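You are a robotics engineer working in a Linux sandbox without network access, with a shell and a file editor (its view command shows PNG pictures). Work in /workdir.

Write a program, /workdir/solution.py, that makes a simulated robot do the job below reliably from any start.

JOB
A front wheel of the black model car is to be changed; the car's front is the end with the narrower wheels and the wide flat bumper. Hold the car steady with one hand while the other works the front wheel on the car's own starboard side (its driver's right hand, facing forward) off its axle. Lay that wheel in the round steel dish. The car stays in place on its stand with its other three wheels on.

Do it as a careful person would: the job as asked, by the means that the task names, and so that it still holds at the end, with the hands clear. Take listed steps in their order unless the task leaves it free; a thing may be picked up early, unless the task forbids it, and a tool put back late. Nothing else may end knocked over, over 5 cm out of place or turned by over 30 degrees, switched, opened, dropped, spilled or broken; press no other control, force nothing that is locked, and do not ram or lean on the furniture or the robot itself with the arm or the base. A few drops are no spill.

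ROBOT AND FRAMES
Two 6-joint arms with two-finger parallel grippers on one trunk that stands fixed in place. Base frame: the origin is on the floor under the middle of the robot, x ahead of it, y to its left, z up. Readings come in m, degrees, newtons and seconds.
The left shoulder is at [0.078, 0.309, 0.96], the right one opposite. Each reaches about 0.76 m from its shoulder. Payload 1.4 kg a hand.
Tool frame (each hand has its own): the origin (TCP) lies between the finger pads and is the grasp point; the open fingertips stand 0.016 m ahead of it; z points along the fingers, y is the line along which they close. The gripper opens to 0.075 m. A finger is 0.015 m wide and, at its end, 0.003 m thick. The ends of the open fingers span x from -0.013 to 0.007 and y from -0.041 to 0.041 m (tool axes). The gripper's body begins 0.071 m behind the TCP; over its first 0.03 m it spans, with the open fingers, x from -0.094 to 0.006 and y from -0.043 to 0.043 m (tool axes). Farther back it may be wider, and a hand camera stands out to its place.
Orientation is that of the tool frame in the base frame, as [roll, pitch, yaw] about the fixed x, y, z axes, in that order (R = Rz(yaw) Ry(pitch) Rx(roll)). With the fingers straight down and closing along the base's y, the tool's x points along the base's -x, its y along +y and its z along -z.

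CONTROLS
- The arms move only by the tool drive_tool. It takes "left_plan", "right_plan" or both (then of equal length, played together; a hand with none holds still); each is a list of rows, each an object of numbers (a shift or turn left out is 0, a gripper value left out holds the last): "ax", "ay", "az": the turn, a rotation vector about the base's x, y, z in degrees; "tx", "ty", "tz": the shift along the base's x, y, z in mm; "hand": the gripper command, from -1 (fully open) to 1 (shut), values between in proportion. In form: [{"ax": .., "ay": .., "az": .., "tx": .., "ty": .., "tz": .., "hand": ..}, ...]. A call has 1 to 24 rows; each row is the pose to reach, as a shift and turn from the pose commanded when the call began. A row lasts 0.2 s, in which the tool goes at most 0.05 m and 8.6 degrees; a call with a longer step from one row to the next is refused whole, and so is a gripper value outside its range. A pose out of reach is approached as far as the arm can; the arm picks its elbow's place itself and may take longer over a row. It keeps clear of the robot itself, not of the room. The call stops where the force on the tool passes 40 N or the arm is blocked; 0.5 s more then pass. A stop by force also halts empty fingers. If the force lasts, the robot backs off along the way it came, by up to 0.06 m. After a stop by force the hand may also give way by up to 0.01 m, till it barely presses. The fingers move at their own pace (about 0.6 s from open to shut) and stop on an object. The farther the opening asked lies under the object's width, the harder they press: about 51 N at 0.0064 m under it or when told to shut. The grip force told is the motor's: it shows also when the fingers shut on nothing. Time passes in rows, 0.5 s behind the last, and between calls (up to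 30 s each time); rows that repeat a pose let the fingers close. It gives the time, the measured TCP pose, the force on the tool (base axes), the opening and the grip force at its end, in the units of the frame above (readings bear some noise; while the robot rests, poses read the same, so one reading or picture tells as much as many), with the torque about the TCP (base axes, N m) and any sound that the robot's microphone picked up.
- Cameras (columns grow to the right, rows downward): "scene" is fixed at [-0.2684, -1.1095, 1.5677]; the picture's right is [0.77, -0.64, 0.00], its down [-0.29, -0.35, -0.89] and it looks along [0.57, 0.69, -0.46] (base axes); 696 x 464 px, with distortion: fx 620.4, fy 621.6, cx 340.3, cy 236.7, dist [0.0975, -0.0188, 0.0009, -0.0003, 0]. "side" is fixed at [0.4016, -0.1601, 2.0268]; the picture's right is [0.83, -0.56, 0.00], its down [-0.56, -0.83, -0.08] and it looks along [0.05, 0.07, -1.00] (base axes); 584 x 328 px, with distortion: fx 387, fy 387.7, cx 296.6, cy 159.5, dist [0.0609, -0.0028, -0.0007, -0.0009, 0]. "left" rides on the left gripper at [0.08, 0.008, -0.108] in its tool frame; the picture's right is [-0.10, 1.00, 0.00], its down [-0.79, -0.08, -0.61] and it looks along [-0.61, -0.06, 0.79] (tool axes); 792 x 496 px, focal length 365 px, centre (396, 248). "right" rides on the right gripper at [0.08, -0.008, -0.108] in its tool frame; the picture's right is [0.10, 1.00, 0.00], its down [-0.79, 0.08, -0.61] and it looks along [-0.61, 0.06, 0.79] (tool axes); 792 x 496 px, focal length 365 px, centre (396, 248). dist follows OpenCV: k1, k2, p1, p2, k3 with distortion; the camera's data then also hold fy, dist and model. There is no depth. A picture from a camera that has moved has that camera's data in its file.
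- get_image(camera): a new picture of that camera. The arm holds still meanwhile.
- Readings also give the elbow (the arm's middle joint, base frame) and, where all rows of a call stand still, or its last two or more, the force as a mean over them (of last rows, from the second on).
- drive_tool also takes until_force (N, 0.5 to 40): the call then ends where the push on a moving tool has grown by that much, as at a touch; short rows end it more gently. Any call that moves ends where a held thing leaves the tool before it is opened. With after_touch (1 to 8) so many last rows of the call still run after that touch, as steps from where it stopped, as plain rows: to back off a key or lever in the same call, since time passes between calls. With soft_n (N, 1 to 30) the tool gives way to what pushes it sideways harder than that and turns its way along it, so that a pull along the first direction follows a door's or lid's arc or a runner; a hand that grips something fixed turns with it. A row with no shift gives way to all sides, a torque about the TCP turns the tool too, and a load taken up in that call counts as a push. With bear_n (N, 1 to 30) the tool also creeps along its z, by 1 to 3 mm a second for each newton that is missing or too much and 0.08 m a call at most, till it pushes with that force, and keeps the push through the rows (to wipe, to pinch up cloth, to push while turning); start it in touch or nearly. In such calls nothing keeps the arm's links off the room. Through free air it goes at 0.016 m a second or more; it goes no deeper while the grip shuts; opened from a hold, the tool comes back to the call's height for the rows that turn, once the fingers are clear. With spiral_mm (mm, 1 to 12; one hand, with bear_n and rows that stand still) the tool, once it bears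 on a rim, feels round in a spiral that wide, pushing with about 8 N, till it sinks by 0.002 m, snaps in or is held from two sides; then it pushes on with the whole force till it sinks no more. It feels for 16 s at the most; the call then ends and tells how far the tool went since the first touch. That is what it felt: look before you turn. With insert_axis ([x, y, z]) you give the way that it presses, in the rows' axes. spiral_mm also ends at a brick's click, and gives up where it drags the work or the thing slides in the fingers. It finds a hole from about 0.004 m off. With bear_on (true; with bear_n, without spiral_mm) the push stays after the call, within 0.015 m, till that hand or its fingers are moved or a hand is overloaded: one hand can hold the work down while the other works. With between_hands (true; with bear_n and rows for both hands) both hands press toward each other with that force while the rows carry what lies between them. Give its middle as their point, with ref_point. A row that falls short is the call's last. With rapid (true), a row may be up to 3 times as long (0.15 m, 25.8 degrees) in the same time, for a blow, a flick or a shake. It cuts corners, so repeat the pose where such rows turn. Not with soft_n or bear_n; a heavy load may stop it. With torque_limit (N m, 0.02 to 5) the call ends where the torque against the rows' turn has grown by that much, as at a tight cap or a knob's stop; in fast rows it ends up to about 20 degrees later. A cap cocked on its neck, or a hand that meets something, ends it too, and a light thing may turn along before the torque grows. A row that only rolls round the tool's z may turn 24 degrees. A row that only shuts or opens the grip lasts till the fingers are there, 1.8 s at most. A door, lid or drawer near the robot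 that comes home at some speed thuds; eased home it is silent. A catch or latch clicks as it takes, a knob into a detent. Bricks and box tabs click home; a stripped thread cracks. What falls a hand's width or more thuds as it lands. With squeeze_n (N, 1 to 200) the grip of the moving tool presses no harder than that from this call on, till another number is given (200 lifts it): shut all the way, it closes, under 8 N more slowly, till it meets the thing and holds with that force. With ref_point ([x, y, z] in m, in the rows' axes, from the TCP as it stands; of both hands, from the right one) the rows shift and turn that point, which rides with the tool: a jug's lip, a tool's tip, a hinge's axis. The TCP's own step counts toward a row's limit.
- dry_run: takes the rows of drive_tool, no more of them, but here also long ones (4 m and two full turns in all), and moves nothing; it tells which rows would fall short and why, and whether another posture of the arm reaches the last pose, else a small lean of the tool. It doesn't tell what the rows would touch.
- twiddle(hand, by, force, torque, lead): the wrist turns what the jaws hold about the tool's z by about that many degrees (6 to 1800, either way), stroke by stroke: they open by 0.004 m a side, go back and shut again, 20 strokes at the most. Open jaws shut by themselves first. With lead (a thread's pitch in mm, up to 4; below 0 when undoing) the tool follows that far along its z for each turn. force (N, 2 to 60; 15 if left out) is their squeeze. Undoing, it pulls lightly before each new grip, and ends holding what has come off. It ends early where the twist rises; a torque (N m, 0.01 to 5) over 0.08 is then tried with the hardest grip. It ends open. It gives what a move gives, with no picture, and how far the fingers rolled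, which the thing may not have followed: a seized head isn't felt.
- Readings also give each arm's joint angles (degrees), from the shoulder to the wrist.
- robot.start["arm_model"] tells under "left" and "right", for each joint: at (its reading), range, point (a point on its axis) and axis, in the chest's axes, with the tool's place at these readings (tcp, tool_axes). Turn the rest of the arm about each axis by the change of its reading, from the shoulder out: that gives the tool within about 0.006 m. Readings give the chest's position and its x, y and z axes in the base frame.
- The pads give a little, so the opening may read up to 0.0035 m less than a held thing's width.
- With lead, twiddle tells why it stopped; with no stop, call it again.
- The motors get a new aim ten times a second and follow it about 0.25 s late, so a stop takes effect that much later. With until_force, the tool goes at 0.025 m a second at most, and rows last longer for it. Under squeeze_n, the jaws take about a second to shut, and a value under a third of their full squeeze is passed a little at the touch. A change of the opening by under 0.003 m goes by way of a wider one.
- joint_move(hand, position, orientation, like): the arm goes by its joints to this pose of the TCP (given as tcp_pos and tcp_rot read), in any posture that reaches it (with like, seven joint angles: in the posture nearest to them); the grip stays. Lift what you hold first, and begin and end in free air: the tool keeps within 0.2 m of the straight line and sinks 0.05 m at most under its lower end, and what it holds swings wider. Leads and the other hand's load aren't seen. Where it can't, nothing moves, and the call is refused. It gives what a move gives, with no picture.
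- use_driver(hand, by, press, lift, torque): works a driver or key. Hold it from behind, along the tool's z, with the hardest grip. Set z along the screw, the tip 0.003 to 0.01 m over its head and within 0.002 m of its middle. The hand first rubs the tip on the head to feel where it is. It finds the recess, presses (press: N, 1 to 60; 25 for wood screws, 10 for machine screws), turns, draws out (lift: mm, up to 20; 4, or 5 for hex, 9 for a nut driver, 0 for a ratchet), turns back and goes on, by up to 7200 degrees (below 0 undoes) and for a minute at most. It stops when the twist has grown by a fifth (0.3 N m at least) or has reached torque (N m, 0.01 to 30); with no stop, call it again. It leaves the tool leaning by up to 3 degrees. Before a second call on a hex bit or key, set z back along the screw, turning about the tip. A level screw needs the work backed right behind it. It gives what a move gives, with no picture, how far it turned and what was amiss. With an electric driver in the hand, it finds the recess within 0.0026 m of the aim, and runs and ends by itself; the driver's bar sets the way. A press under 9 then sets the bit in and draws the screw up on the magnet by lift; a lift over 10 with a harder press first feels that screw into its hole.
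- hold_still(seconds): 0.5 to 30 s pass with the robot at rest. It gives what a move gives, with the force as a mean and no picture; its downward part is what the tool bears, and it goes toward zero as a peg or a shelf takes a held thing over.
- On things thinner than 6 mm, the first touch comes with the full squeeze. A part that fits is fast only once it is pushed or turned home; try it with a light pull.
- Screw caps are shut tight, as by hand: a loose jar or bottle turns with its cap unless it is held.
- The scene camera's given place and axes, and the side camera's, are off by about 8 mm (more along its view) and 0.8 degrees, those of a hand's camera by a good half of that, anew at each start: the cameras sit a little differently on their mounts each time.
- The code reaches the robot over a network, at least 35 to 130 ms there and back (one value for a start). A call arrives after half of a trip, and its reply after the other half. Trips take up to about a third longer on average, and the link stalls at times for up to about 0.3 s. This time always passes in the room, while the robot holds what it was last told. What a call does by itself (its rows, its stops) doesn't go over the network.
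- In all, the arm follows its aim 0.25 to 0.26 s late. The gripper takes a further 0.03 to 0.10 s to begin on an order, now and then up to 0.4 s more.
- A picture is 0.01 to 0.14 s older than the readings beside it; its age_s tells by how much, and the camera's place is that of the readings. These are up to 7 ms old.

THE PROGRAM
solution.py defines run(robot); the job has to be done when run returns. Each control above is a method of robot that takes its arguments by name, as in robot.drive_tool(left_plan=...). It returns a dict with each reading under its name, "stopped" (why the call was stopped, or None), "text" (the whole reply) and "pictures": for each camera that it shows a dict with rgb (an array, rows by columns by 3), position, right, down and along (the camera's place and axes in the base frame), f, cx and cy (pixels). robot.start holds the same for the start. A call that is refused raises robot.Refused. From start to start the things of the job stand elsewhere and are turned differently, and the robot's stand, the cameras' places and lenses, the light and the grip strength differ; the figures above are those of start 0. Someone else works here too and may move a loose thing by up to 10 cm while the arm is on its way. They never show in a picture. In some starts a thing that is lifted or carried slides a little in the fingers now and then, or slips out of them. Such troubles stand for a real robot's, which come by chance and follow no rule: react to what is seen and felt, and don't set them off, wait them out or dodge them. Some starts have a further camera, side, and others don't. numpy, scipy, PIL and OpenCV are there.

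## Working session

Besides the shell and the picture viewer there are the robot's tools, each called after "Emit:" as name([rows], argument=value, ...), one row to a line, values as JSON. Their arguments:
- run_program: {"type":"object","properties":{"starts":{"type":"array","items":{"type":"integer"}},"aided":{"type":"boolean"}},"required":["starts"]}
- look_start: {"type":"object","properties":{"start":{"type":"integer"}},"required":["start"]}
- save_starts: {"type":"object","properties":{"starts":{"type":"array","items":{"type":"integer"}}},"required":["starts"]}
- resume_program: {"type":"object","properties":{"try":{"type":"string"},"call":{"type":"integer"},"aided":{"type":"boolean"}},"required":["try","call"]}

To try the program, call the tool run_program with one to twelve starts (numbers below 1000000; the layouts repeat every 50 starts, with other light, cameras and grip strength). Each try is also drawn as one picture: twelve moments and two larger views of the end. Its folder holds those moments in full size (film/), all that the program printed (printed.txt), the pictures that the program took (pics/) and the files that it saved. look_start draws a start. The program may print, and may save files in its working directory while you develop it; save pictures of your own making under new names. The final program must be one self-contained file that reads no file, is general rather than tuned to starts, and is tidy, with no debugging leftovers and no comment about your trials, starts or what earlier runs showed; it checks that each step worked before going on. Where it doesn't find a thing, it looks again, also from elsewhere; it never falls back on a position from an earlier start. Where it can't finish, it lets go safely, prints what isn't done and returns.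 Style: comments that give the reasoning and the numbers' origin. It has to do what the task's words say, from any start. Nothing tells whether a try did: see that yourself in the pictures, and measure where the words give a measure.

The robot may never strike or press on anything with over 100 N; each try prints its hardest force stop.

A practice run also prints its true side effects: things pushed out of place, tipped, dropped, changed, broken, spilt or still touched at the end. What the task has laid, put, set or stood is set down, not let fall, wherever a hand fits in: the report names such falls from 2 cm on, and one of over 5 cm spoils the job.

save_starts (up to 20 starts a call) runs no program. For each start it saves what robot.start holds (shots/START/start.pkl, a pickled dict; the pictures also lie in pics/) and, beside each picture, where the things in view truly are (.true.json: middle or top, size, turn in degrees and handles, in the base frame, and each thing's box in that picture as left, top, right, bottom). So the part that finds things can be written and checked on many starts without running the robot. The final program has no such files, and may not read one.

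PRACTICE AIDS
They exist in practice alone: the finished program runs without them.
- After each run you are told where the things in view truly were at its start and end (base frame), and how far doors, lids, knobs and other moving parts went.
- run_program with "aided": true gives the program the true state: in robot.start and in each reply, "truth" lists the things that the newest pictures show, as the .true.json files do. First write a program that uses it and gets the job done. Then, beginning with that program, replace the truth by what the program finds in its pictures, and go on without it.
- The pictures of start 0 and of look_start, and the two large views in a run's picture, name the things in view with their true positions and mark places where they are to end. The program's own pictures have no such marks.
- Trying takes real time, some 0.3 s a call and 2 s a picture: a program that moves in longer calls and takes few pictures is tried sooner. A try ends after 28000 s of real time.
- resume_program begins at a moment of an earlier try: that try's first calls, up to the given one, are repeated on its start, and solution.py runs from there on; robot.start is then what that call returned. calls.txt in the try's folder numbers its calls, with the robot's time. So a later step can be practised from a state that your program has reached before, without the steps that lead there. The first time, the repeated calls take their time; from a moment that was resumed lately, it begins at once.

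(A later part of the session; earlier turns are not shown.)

Emit:
run_program(starts=[313,317,341,347,319,321,322,325], aided=true)

```text
start 313: the program ran to its end; ended at 210 s after 139 calls; force stops 0; side effects: wheel front right on the floor; picture: runs/042_start313/film.png
truly, at the start (base frame, m): model car middle [0.584, 0.119, 0.936], turned -90.0 degrees; right front axle middle [0.472, 0.003, 0.896], turned to -0.0 degrees (shut 0.0, open 360.0); steel parts dish middle [0.697, -0.356, 0.871], turned 75.0 degrees; pack A connector middle [0.493, 0.134, 0.907], turned to -0.0 degrees (shut 0.0, open 40.0); right rear battery strap middle [0.493, 0.183, 0.896], turned -90.0 degrees; right battery plug middle [0.494, 0.11, 0.907], turned 3.0 degrees; rear wheel middle [0.462, 0.294, 0.901], turned -86.0 degrees; battery pack middle [0.488, 0.148, 0.9], turned -87.0 degrees; right front battery strap middle [0.499, 0.09, 0.895], turned -90.0 degrees; black battery lead middle [0.5, 0.079, 0.909]; pinion gear middle [0.523, 0.218, 0.91], turned to -0.0 degrees (shut 0.0, open 360.0); front wheel middle [0.478, 0.003, 0.896], turned -86.0 degrees; spur gear middle [0.518, 0.251, 0.906], turned to 0.0 degrees (shut 0.0, open 360.0); pliers middle [0.496, -0.127, 0.857], turned -153.0 degrees; right steering knuckle middle [0.484, 0.003, 0.896], turned to 0.0 degrees (shut -14.0, open 14.0); pliers handle middle [0.489, -0.158, 0.858], turned to 0.0 degrees (shut 0.0, open 32.0)
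truly, at the end (base frame, m): model car middle [0.588, 0.121, 0.936], turned -88.0 degrees; right front axle middle [0.479, 0.001, 0.896], turned to -0.2 degrees (shut 0.0, open 360.0); steel parts dish middle [0.697, -0.356, 0.871], turned 75.0 degrees; right steering knuckle middle [0.491, 0.002, 0.896], turned to -0.4 degrees (shut -14.0, open 14.0); red battery lead middle [0.499, 0.077, 0.908]; black battery lead middle [0.505, 0.078, 0.909]; body clip middle [0.539, -0.046, 0.914], turned -64.0 degrees; right front battery strap middle [0.503, 0.088, 0.895], turned -88.0 degrees; right battery plug middle [0.498, 0.108, 0.907], turned 5.0 degrees; right body post middle [0.544, -0.045, 0.909], turned to -0.0 degrees (shut -90.0, open 90.0); pack A connector middle [0.496, 0.133, 0.907], turned to -0.0 degrees (shut 0.0, open 40.0); battery pack middle [0.491, 0.147, 0.9], turned -85.0 degrees; pliers middle [0.496, -0.127, 0.857], turned -153.0 degrees; right rear battery strap middle [0.495, 0.181, 0.896], turned -88.0 degrees; cooling fan middle [0.575, 0.136, 0.916], turned to -0.0 degrees (shut 0.0, open 360.0); pliers handle middle [0.489, -0.158, 0.858], turned to 0.0 degrees (shut 0.0, open 32.0)
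truly, parts that move: right front axle turns from 0 (shut) to 360 (open) degrees: -0 at the start, -0.3 to 0.1 on the way, -0.2 at the end; pack A connector turns from 0 (shut) to 40 (open) degrees: -0 at the start, -0 to -0 on the way, -0 at the end; pinion gear turns from 0 (shut) to 360 (open) degrees: -0 at the start, -1.7 to -0 on the way, -1.1 at the end; spur gear turns from 0 (shut) to 360 (open) degrees: 0 at the start, 0 to 0.6 on the way, 0.4 at the end; right steering knuckle turns from -14 (shut) to 14 (open) degrees: 0 at the start, -0.4 to 0 on the way, -0.4 at the end; pliers handle turns from 0 (shut) to 32 (open) degrees: 0 at the start, 0 to 0 on the way, 0 at the end; car power switch slides from 0 (shut) to 4 (open) mm: 0 at the start, 0 to 0 on the way, -0 at the end; cooling fan turns from 0 (shut) to 360 (open) degrees: 0 at the start, 0 to 0 on the way, -0 at the end
!! 53.7 right take_over_bench/travel [] stopped in row 3 (right hand): the held thing left the tool; the commanded pose is now the measured one thud, thud
Setback: the right arm was stopped: stopped in row 3 (right hand): the held thing left the tool; the commanded pose is now the measured one.
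!! 55.3 right withdraw/grip [] None thud
Setback: the wheel is not to be seen.
Setback: the fallen wheel is not to be seen.
Setback: the wheel is not to be seen.
Setback: the wheel is not to be seen.
Not done: the wheel is not in the dish.

start 317: the program ran to its end; ended at 88 s after 63 calls; force stops 0; side effects: none; picture: runs/042_start317/film.png
truly, at the start (base frame, m): model car middle [0.584, 0.069, 0.936], turned -90.0 degrees; right front axle middle [0.472, -0.047, 0.896], turned to -0.0 degrees (shut 0.0, open 360.0); steel parts dish middle [0.688, -0.385, 0.871], turned -72.0 degrees; right rear axle middle [0.458, 0.244, 0.901], turned to -0.0 degrees (shut 0.0, open 360.0); rear wheel middle [0.462, 0.244, 0.901], turned -86.0 degrees; right rear battery strap middle [0.493, 0.133, 0.896], turned -90.0 degrees; pack A connector middle [0.493, 0.084, 0.907], turned to -0.0 degrees (shut 0.0, open 40.0); battery pack middle [0.488, 0.098, 0.9], turned -86.0 degrees; right battery plug middle [0.494, 0.06, 0.907], turned 4.0 degrees; pinion gear middle [0.523, 0.168, 0.91], turned to -0.0 degrees (shut 0.0, open 360.0); spur gear middle [0.518, 0.201, 0.906], turned to 0.0 degrees (shut 0.0, open 360.0); right front battery strap middle [0.499, 0.04, 0.895], turned -90.0 degrees; front wheel middle [0.478, -0.047, 0.896], turned -86.0 degrees; right steering knuckle middle [0.484, -0.047, 0.896], turned to 0.0 degrees (shut -14.0, open 14.0); pliers middle [0.496, -0.177, 0.857], turned -153.0 degrees; body clip middle [0.531, -0.096, 0.914], turned -65.0 degrees
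truly, at the end (base frame, m): model car middle [0.586, 0.069, 0.936], turned -90.0 degrees; right front axle middle [0.474, -0.049, 0.896], turned to 0.1 degrees (shut 0.0, open 360.0); steel parts dish middle [0.688, -0.386, 0.871], turned -74.0 degrees; rear wheel middle [0.462, 0.242, 0.901], turned -86.0 degrees; right rear battery strap middle [0.494, 0.131, 0.896], turned -90.0 degrees; pack A connector middle [0.494, 0.083, 0.907], turned to -0.0 degrees (shut 0.0, open 40.0); pinion gear middle [0.524, 0.167, 0.91], turned to 0.5 degrees (shut 0.0, open 360.0); spur gear middle [0.518, 0.2, 0.906], turned to -0.2 degrees (shut 0.0, open 360.0); right battery plug middle [0.496, 0.058, 0.907], turned 4.0 degrees; battery pack middle [0.489, 0.097, 0.9], turned -86.0 degrees; red battery lead middle [0.496, 0.028, 0.908]; right front battery strap middle [0.5, 0.039, 0.895], turned -90.0 degrees; black battery lead middle [0.502, 0.028, 0.909]; car power switch middle [0.541, 0.036, 0.915], slid to 0.0 (shut 0.0, open 0.004); cooling fan middle [0.573, 0.085, 0.916], turned to 0.0 degrees (shut 0.0, open 360.0); right steering knuckle middle [0.486, -0.048, 0.896], turned to -0.2 degrees (shut -14.0, open 14.0)
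truly, parts that move: right front axle turns from 0 (shut) to 360 (open) degrees: -0 at the start, -0 to 0.2 on the way, 0.1 at the end; right rear axle turns from 0 (shut) to 360 (open) degrees: -0 at the start, -0 to -0 on the way, -0 at the end; pack A connector turns from 0 (shut) to 40 (open) degrees: -0 at the start, -0 to -0 on the way, -0 at the end; pinion gear turns from 0 (shut) to 360 (open) degrees: -0 at the start, -0 to 0.5 on the way, 0.5 at the end; spur gear turns from 0 (shut) to 360 (open) degrees: 0 at the start, -0.2 to 0 on the way, -0.2 at the end; right steering knuckle turns from -14 (shut) to 14 (open) degrees: 0 at the start, -0.2 to 0 on the way, -0.2 at the end; right body post turns from -90 (shut) to 90 (open) degrees: -0 at the start, -0 to -0 on the way, 0 at the end; pliers handle turns from 0 (shut) to 32 (open) degrees: 0 at the start, 0 to 0 on the way, 0 at the end
The starboard front wheel is off the car and lies in the dish.

start 341: the program ran to its end; ended at 86 s after 62 calls; force stops 0; side effects: none; picture: runs/042_start341/film.png
truly, at the start (base frame, m): model car middle [0.634, 0.019, 0.936], turned -90.0 degrees; right front axle middle [0.522, -0.098, 0.896], turned to -0.0 degrees (shut 0.0, open 360.0); steel parts dish middle [0.655, -0.466, 0.871], turned 108.0 degrees; right rear axle middle [0.508, 0.194, 0.901], turned to -0.0 degrees (shut 0.0, open 360.0); rear wheel middle [0.512, 0.194, 0.901], turned -86.0 degrees; front wheel middle [0.528, -0.097, 0.896], turned -86.0 degrees; right rear battery strap middle [0.543, 0.083, 0.896], turned -90.0 degrees; right steering knuckle middle [0.534, -0.097, 0.896], turned to 0.0 degrees (shut -14.0, open 14.0); pack A connector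 middle [0.543, 0.034, 0.907], turned to -0.0 degrees (shut 0.0, open 40.0); battery pack middle [0.538, 0.048, 0.9], turned -87.0 degrees; spur gear middle [0.568, 0.151, 0.906], turned to 0.0 degrees (shut 0.0, open 360.0); pliers middle [0.546, -0.227, 0.857], turned -153.0 degrees; right battery plug middle [0.544, 0.01, 0.907], turned 3.0 degrees; pinion gear middle [0.573, 0.118, 0.91], turned to -0.0 degrees (shut 0.0, open 360.0); body clip middle [0.581, -0.146, 0.914], turned -65.0 degrees; red battery lead middle [0.544, -0.021, 0.908]
truly, at the end (base frame, m): model car middle [0.636, 0.018, 0.936], turned -89.0 degrees; right front axle middle [0.525, -0.1, 0.896], turned to 0.1 degrees (shut 0.0, open 360.0); steel parts dish middle [0.655, -0.467, 0.871], turned 107.0 degrees; rear wheel middle [0.512, 0.192, 0.901], turned -86.0 degrees; right rear battery strap middle [0.544, 0.081, 0.896], turned -89.0 degrees; spur gear middle [0.568, 0.15, 0.906], turned to -0.2 degrees (shut 0.0, open 360.0); pinion gear middle [0.574, 0.116, 0.91], turned to 0.7 degrees (shut 0.0, open 360.0); pack A connector middle [0.544, 0.032, 0.907], turned to -0.0 degrees (shut 0.0, open 40.0); battery pack middle [0.539, 0.046, 0.9], turned -86.0 degrees; right battery plug middle [0.546, 0.008, 0.907], turned 4.0 degrees; red battery lead middle [0.547, -0.023, 0.908]; right front battery strap middle [0.551, -0.012, 0.895], turned -89.0 degrees; black battery lead middle [0.553, -0.023, 0.909]; pliers handle middle [0.539, -0.258, 0.858], turned to 0.0 degrees (shut 0.0, open 32.0); pliers middle [0.546, -0.227, 0.857], turned -153.0 degrees; car power switch middle [0.592, -0.015, 0.915], slid to 0.0 (shut 0.0, open 0.004)
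truly, parts that move: right front axle turns from 0 (shut) to 360 (open) degrees: -0 at the start, -0 to 0.1 on the way, 0.1 at the end; right rear axle turns from 0 (shut) to 360 (open) degrees: -0 at the start, -0 to -0 on the way, -0 at the end; right steering knuckle turns from -14 (shut) to 14 (open) degrees: 0 at the start, -0.2 to 0 on the way, -0.1 at the end; pack A connector turns from 0 (shut) to 40 (open) degrees: -0 at the start, -0 to -0 on the way, -0 at the end; spur gear turns from 0 (shut) to 360 (open) degrees: 0 at the start, -0.2 to 0 on the way, -0.2 at the end; pinion gear turns from 0 (shut) to 360 (open) degrees: -0 at the start, -0 to 0.7 on the way, 0.7 at the end; pliers handle turns from 0 (shut) to 32 (open) degrees: 0 at the start, 0 to 0 on the way, 0 at the end; right body post turns from -90 (shut) to 90 (open) degrees: -0 at the start, -0 to -0 on the way, 0 at the end
The starboard front wheel is off the car and lies in the dish.

start 347: the program ran to its end; ended at 89 s after 60 calls; force stops 0; side effects: none; picture: runs/042_start347/film.png
truly, at the start (base frame, m): model car middle [0.634, 0.069, 0.936], turned -90.0 degrees; right front axle middle [0.522, -0.048, 0.896], turned to -0.0 degrees (shut 0.0, open 360.0); steel parts dish middle [0.679, -0.482, 0.871], turned -85.0 degrees; rear wheel middle [0.512, 0.244, 0.901], turned -86.0 degrees; right rear battery strap middle [0.543, 0.133, 0.896], turned -90.0 degrees; pack A connector middle [0.543, 0.084, 0.907], turned to -0.0 degrees (shut 0.0, open 40.0); right battery plug middle [0.544, 0.06, 0.907], turned 3.0 degrees; battery pack middle [0.538, 0.098, 0.9], turned -87.0 degrees; red battery lead middle [0.544, 0.029, 0.908]; right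 front battery strap middle [0.549, 0.04, 0.895], turned -90.0 degrees; pinion gear middle [0.573, 0.168, 0.91], turned to -0.0 degrees (shut 0.0, open 360.0); black battery lead middle [0.55, 0.029, 0.909]; spur gear middle [0.568, 0.201, 0.906], turned to 0.0 degrees (shut 0.0, open 360.0); front wheel middle [0.528, -0.047, 0.896], turned -86.0 degrees; right steering knuckle middle [0.534, -0.047, 0.896], turned to 0.0 degrees (shut -14.0, open 14.0); pliers middle [0.546, -0.177, 0.857], turned -153.0 degrees
truly, at the end (base frame, m): model car middle [0.635, 0.069, 0.936], turned -90.0 degrees; right front axle middle [0.524, -0.049, 0.896], turned to 0.4 degrees (shut 0.0, open 360.0); steel parts dish middle [0.679, -0.482, 0.871], turned -85.0 degrees; rear wheel middle [0.512, 0.242, 0.901], turned -86.0 degrees; right rear battery strap middle [0.544, 0.131, 0.896], turned -90.0 degrees; pack A connector middle [0.544, 0.083, 0.907], turned to -0.0 degrees (shut 0.0, open 40.0); right battery plug middle [0.545, 0.058, 0.907], turned 4.0 degrees; pinion gear middle [0.574, 0.167, 0.91], turned to 2.1 degrees (shut 0.0, open 360.0); spur gear middle [0.568, 0.2, 0.906], turned to -0.7 degrees (shut 0.0, open 360.0); battery pack middle [0.539, 0.097, 0.9], turned -86.0 degrees; red battery lead middle [0.546, 0.027, 0.908]; right front battery strap middle [0.55, 0.038, 0.895], turned -90.0 degrees; black battery lead middle [0.552, 0.027, 0.909]; car power switch middle [0.591, 0.036, 0.915], slid to 0.0 (shut 0.0, open 0.004); cooling fan middle [0.623, 0.085, 0.916], turned to 0.0 degrees (shut 0.0, open 360.0); right steering knuckle middle [0.535, -0.048, 0.896], turned to -0.1 degrees (shut -14.0, open 14.0)
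truly, parts that move: right front axle turns from 0 (shut) to 360 (open) degrees: -0 at the start, -0 to 0.4 on the way, 0.4 at the end; pack A connector turns from 0 (shut) to 40 (open) degrees: -0 at the start, -0 to -0 on the way, -0 at the end; pinion gear turns from 0 (shut) to 360 (open) degrees: -0 at the start, -0 to 2.1 on the way, 2.1 at the end; spur gear turns from 0 (shut) to 360 (open) degrees: 0 at the start, -0.7 to 0 on the way, -0.7 at the end; right steering knuckle turns from -14 (shut) to 14 (open) degrees: 0 at the start, -0.1 to 0 on the way, -0.1 at the end; pliers handle turns from 0 (shut) to 32 (open) degrees: 0 at the start, 0 to 0 on the way, 0 at the end; right body post turns from -90 (shut) to 90 (open) degrees: -0 at the start, -0 to -0 on the way, 0 at the end; right rear axle turns from 0 (shut) to 360 (open) degrees: -0 at the start, -0 to -0 on the way, -0 at the end
The starboard front wheel is off the car and lies in the dish.

start 319: the program ran to its end; ended at 88 s after 63 calls; force stops 0; side effects: none; picture: runs/042_start319/film.png
truly, at the start (base frame, m): model car middle [0.584, 0.069, 0.936], turned -90.0 degrees; steel parts dish middle [0.578, -0.362, 0.871], turned 90.0 degrees; rear wheel middle [0.462, 0.244, 0.901], turned -86.0 degrees; right rear battery strap middle [0.493, 0.133, 0.896], turned -90.0 degrees; pack A connector middle [0.493, 0.084, 0.907], turned to -0.0 degrees (shut 0.0, open 40.0); front wheel middle [0.478, -0.047, 0.896], turned -86.0 degrees; right battery plug middle [0.494, 0.06, 0.907], turned 3.0 degrees; battery pack middle [0.488, 0.098, 0.9], turned -87.0 degrees; pliers middle [0.496, -0.177, 0.857], turned -153.0 degrees; pinion gear middle [0.523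, 0.168, 0.91], turned to -0.0 degrees (shut 0.0, open 360.0); spur gear middle [0.518, 0.201, 0.906], turned to 0.0 degrees (shut 0.0, open 360.0); right front battery strap middle [0.499, 0.04, 0.895], turned -90.0 degrees; body clip middle [0.531, -0.096, 0.914], turned -65.0 degrees; pliers handle middle [0.489, -0.208, 0.858], turned to 0.0 degrees (shut 0.0, open 32.0); right body post middle [0.535, -0.095, 0.909], turned to -0.0 degrees (shut -90.0, open 90.0); cooling fan middle [0.572, 0.086, 0.916], turned to 0.0 degrees (shut 0.0, open 360.0)
truly, at the end (base frame, m): model car middle [0.586, 0.069, 0.936], turned -90.0 degrees; right front axle middle [0.474, -0.049, 0.896], turned to 0.1 degrees (shut 0.0, open 360.0); steel parts dish middle [0.578, -0.362, 0.871], turned 90.0 degrees; rear wheel middle [0.462, 0.242, 0.901], turned -86.0 degrees; right rear battery strap middle [0.494, 0.131, 0.896], turned -90.0 degrees; pack A connector middle [0.494, 0.083, 0.907], turned to -0.0 degrees (shut 0.0, open 40.0); pinion gear middle [0.524, 0.167, 0.91], turned to 0.3 degrees (shut 0.0, open 360.0); spur gear middle [0.518, 0.2, 0.906], turned to -0.1 degrees (shut 0.0, open 360.0); right battery plug middle [0.496, 0.058, 0.907], turned 4.0 degrees; battery pack middle [0.489, 0.097, 0.9], turned -86.0 degrees; red battery lead middle [0.496, 0.027, 0.908]; right front battery strap middle [0.5, 0.039, 0.895], turned -90.0 degrees; black battery lead middle [0.502, 0.028, 0.909]; car power switch middle [0.541, 0.036, 0.915], slid to 0.0 (shut 0.0, open 0.004); cooling fan middle [0.573, 0.085, 0.916], turned to 0.0 degrees (shut 0.0, open 360.0); right steering knuckle middle [0.486, -0.048, 0.896], turned to -0.4 degrees (shut -14.0, open 14.0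)
truly, parts that move: pack A connector turns from 0 (shut) to 40 (open) degrees: -0 at the start, -0 to -0 on the way, -0 at the end; pinion gear turns from 0 (shut) to 360 (open) degrees: -0 at the start, -0 to 0.3 on the way, 0.3 at the end; spur gear turns from 0 (shut) to 360 (open) degrees: 0 at the start, -0.1 to 0 on the way, -0.1 at the end; pliers handle turns from 0 (shut) to 32 (open) degrees: 0 at the start, 0 to 0 on the way, 0 at the end; right body post turns from -90 (shut) to 90 (open) degrees: -0 at the start, -0 to -0 on the way, -0 at the end; cooling fan turns from 0 (shut) to 360 (open) degrees: 0 at the start, 0 to 0 on the way, 0 at the end; right front axle turns from 0 (shut) to 360 (open) degrees: -0 at the start, -0 to 0.1 on the way, 0.1 at the end; right rear axle turns from 0 (shut) to 360 (open) degrees: -0 at the start, -0 to -0 on the way, -0 at the end
The starboard front wheel is off the car and lies in the dish.

start 321: the program ran to its end; ended at 116 s after 86 calls; force stops 0; side effects: none; picture: runs/042_start321/film.png
truly, at the start (base frame, m): model car middle [0.634, 0.119, 0.936], turned -90.0 degrees; right front axle middle [0.522, 0.003, 0.896], turned to -0.0 degrees (shut 0.0, open 360.0); steel parts dish middle [0.567, -0.425, 0.871], turned 19.0 degrees; pack A connector middle [0.543, 0.134, 0.907], turned to -0.0 degrees (shut 0.0, open 40.0); right rear battery strap middle [0.543, 0.183, 0.896], turned -90.0 degrees; right rear axle middle [0.508, 0.294, 0.901], turned to -0.0 degrees (shut 0.0, open 360.0); right battery plug middle [0.544, 0.11, 0.907], turned 4.0 degrees; rear wheel middle [0.512, 0.294, 0.901], turned -86.0 degrees; battery pack middle [0.538, 0.148, 0.9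], turned -86.0 degrees; red battery lead middle [0.544, 0.079, 0.908]; right front battery strap middle [0.549, 0.09, 0.895], turned -90.0 degrees; black battery lead middle [0.55, 0.079, 0.909]; pinion gear middle [0.573, 0.218, 0.91], turned to -0.0 degrees (shut 0.0, open 360.0); front wheel middle [0.528, 0.003, 0.896], turned -86.0 degrees; spur gear middle [0.568, 0.251, 0.906], turned to 0.0 degrees (shut 0.0, open 360.0); pliers middle [0.546, -0.127, 0.857], turned -153.0 degrees
truly, at the end (base frame, m): model car middle [0.636, 0.119, 0.936], turned -89.0 degrees; right front axle middle [0.524, 0.001, 0.896], turned to -0.1 degrees (shut 0.0, open 360.0); steel parts dish middle [0.567, -0.425, 0.871], turned 19.0 degrees; pack A connector middle [0.544, 0.133, 0.907], turned to -0.0 degrees (shut 0.0, open 40.0); right rear battery strap middle [0.544, 0.181, 0.896], turned -89.0 degrees; right battery plug middle [0.546, 0.108, 0.907], turned 4.0 degrees; rear wheel middle [0.512, 0.292, 0.901], turned -86.0 degrees; red battery lead middle [0.546, 0.078, 0.908]; battery pack middle [0.539, 0.147, 0.9], turned -86.0 degrees; black battery lead middle [0.552, 0.078, 0.909]; right front battery strap middle [0.55, 0.089, 0.895], turned -89.0 degrees; pinion gear middle [0.574, 0.217, 0.91], turned to -0.7 degrees (shut 0.0, open 360.0); front wheel middle [0.562, -0.426, 0.881], turned 179.0 degrees; spur gear middle [0.568, 0.25, 0.906], turned to 0.3 degrees (shut 0.0, open 360.0); car power switch middle [0.591, 0.086, 0.915], slid to 0.0 (shut 0.0, open 0.004); right steering knuckle middle [0.536, 0.002, 0.896], turned to 0.0 degrees (shut -14.0, open 14.0)
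truly, parts that move: right front axle turns from 0 (shut) to 360 (open) degrees: -0 at the start, -0.1 to -0 on the way, -0.1 at the end; pack A connector turns from 0 (shut) to 40 (open) degrees: -0 at the start, -0 to -0 on the way, -0 at the end; right rear axle turns from 0 (shut) to 360 (open) degrees: -0 at the start, -0 to -0 on the way, -0 at the end; pinion gear turns from 0 (shut) to 360 (open) degrees: -0 at the start, -0.7 to -0 on the way, -0.7 at the end; spur gear turns from 0 (shut) to 360 (open) degrees: 0 at the start, 0 to 0.3 on the way, 0.3 at the end; pliers handle turns from 0 (shut) to 32 (open) degrees: 0 at the start, 0 to 0 on the way, 0 at the end; cooling fan turns from 0 (shut) to 360 (open) degrees: 0 at the start, 0 to 0 on the way, -0 at the end; right body post turns from -90 (shut) to 90 (open) degrees: -0 at the start, -0 to -0 on the way, -0 at the end
drop 1 at 5 of 17
Setback: the wheel slipped out of the jaws.
The starboard front wheel is off the car and lies in the dish.

start 322: the program ran to its end; ended at 127 s after 93 calls; force stops 0; side effects: none; picture: runs/042_start322/film.png
truly, at the start (base frame, m): model car middle [0.584, 0.019, 0.936], turned -90.0 degrees; right front axle middle [0.472, -0.097, 0.896], turned to -0.0 degrees (shut 0.0, open 360.0); steel parts dish middle [0.553, -0.465, 0.871], turned -29.0 degrees; front wheel middle [0.478, -0.097, 0.896], turned -86.0 degrees; right steering knuckle middle [0.484, -0.097, 0.896], turned to 0.0 degrees (shut -14.0, open 14.0); right rear axle middle [0.458, 0.194, 0.901], turned to -0.0 degrees (shut 0.0, open 360.0); rear wheel middle [0.462, 0.194, 0.901], turned -86.0 degrees; pliers middle [0.496, -0.227, 0.857], turned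 -153.0 degrees; body clip middle [0.531, -0.146, 0.914], turned -65.0 degrees; right rear battery strap middle [0.493, 0.083, 0.896], turned -90.0 degrees; pack A connector middle [0.493, 0.034, 0.907], turned to -0.0 degrees (shut 0.0, open 40.0); pliers handle middle [0.489, -0.258, 0.858], turned to 0.0 degrees (shut 0.0, open 32.0); right body post middle [0.535, -0.145, 0.909], turned to -0.0 degrees (shut -90.0, open 90.0); red battery lead middle [0.494, -0.021, 0.908]; battery pack middle [0.488, 0.048, 0.9], turned -87.0 degrees; right battery plug middle [0.494, 0.01, 0.907], turned 3.0 degrees
truly, at the end (base frame, m): model car middle [0.585, 0.019, 0.936], turned -90.0 degrees; right front axle middle [0.474, -0.099, 0.896], turned to 0.0 degrees (shut 0.0, open 360.0); steel parts dish middle [0.553, -0.465, 0.871], turned -29.0 degrees; rear wheel middle [0.462, 0.192, 0.901], turned -86.0 degrees; spur gear middle [0.518, 0.15, 0.906], turned to -0.1 degrees (shut 0.0, open 360.0); right rear battery strap middle [0.493, 0.081, 0.896], turned -90.0 degrees; pinion gear middle [0.524, 0.117, 0.91], turned to 0.3 degrees (shut 0.0, open 360.0); pack A connector middle [0.494, 0.033, 0.907], turned to -0.0 degrees (shut 0.0, open 40.0); battery pack middle [0.489, 0.047, 0.9], turned -86.0 degrees; right battery plug middle [0.495, 0.008, 0.907], turned 4.0 degrees; red battery lead middle [0.496, -0.022, 0.908]; right front battery strap middle [0.5, -0.011, 0.895], turned -90.0 degrees; black battery lead middle [0.502, -0.022, 0.909]; front wheel middle [0.545, -0.494, 0.891], turned -153.0 degrees; car power switch middle [0.541, -0.014, 0.915], slid to 0.0 (shut 0.0, open 0.004); pliers handle middle [0.489, -0.258, 0.858], turned to 0.0 degrees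 (shut 0.0, open 32.0)
truly, parts that move: right front axle turns from 0 (shut) to 360 (open) degrees: -0 at the start, -0 to 0.1 on the way, 0 at the end; right steering knuckle turns from -14 (shut) to 14 (open) degrees: 0 at the start, 0 to 0.1 on the way, -0 at the end; right rear axle turns from 0 (shut) to 360 (open) degrees: -0 at the start, -0 to -0 on the way, -0 at the end; pack A connector turns from 0 (shut) to 40 (open) degrees: -0 at the start, -0 to -0 on the way, -0 at the end; pliers handle turns from 0 (shut) to 32 (open) degrees: 0 at the start, 0 to 0 on the way, 0 at the end; right body post turns from -90 (shut) to 90 (open) degrees: -0 at the start, -0 to -0 on the way, 0 at the end; spur gear turns from 0 (shut) to 360 (open) degrees: 0 at the start, -0.1 to 0 on the way, -0.1 at the end; pinion gear turns from 0 (shut) to 360 (open) degrees: -0 at the start, -0 to 0.3 on the way, 0.3 at the end
drop 1 at 9 of 16
Setback: the wheel slipped out of the jaws.
The starboard front wheel is off the car and lies in the dish.

start 325: the program ran to its end; ended at 224 s after 157 calls; force stops 0; side effects: car was pushed out of place; body post was changed; car is still touched; picture: runs/042_start325/film.png
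truly, at the start (base frame, m): model car middle [0.534, 0.119, 0.936], turned -90.0 degrees; right front axle middle [0.422, 0.003, 0.896], turned to -0.0 degrees (shut 0.0, open 360.0); steel parts dish middle [0.474, -0.369, 0.871], turned 14.0 degrees; right rear battery strap middle [0.443, 0.183, 0.896], turned -90.0 degrees; pack A connector middle [0.443, 0.134, 0.907], turned to -0.0 degrees (shut 0.0, open 40.0); right battery plug middle [0.444, 0.11, 0.907], turned 4.0 degrees; rear wheel middle [0.412, 0.294, 0.901], turned -86.0 degrees; battery pack middle [0.438, 0.148, 0.9], turned -86.0 degrees; right front battery strap middle [0.449, 0.09, 0.895], turned -90.0 degrees; pinion gear middle [0.473, 0.218, 0.91], turned to -0.0 degrees (shut 0.0, open 360.0); spur gear middle [0.468, 0.251, 0.906], turned to 0.0 degrees (shut 0.0, open 360.0); pliers middle [0.446, -0.127, 0.857], turned -153.0 degrees; front wheel middle [0.428, 0.003, 0.896], turned -86.0 degrees; car power switch middle [0.49, 0.087, 0.915], slid to 0.0 (shut 0.0, open 0.004); pliers handle middle [0.439, -0.158, 0.858], turned to 0.0 degrees (shut 0.0, open 32.0); body clip middle [0.481, -0.046, 0.914], turned -65.0 degrees
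truly, at the end (base frame, m): model car middle [0.524, 0.058, 0.936], turned -92.0 degrees; right front axle middle [0.408, -0.055, 0.896], turned to 11.5 degrees (shut 0.0, open 360.0); steel parts dish middle [0.474, -0.369, 0.871], turned 14.0 degrees; car power switch middle [0.478, 0.027, 0.915], slid to 0.0 (shut 0.0, open 0.004); black battery lead middle [0.438, 0.02, 0.909]; red battery lead middle [0.432, 0.02, 0.907]; right front battery strap middle [0.437, 0.031, 0.895], turned -92.0 degrees; right battery plug middle [0.433, 0.051, 0.907], turned 2.0 degrees; cooling fan middle [0.512, 0.074, 0.916], turned to -0.0 degrees (shut 0.0, open 360.0); pack A connector middle [0.433, 0.076, 0.907], turned to -0.0 degrees (shut 0.0, open 40.0); battery pack middle [0.428, 0.09, 0.9], turned -88.0 degrees; right steering knuckle middle [0.419, -0.055, 0.896], turned to -0.0 degrees (shut -14.0, open 14.0); right rear battery strap middle [0.434, 0.124, 0.896], turned -92.0 degrees; right body post middle [0.469, -0.105, 0.909], turned to -0.0 degrees (shut -90.0, open 90.0); body clip middle [0.465, -0.106, 0.914], turned -67.0 degrees; left front battery strap middle [0.601, 0.041, 0.895], turned -92.0 degrees
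truly, parts that move: right front axle turns from 0 (shut) to 360 (open) degrees: -0 at the start, -0.5 to 11.5 on the way, 11.5 at the end; pack A connector turns from 0 (shut) to 40 (open) degrees: -0 at the start, -0 to -0 on the way, -0 at the end; pinion gear turns from 0 (shut) to 360 (open) degrees: -0 at the start, -2.8 to 66.5 on the way, 66.5 at the end; spur gear turns from 0 (shut) to 360 (open) degrees: 0 at the start, -23 to 1 on the way, -23 at the end; car power switch slides from 0 (shut) to 4 (open) mm: 0 at the start, 0 to 0 on the way, 0 at the end; pliers handle turns from 0 (shut) to 32 (open) degrees: 0 at the start, 0 to 0 on the way, 0 at the end; right body post turns from -90 (shut) to 90 (open) degrees: -0 at the start, -0 to -0 on the way, -0 at the end; cooling fan turns from 0 (shut) to 360 (open) degrees: 0 at the start, 0 to 0 on the way, -0 at the end
drop 1 at 9 of 13
Setback: the wheel slipped out of the jaws.
Setback: the wheel is not to be seen.
Setback: the wheel is not to be seen.
Setback: the wheel is not to be seen.
!! 221.0 right pick_up/grip_wheel/settle/travel [] stopped in row 2 (right hand): the arm was blocked (hand on something outside); the commanded pose is now the measured one None
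Setback: the right arm was stopped: stopped in row 2 (right hand): the arm was blocked (hand on something outside); the commanded pose is now the measured one.
Not done: the wheel is not in the dish.
```

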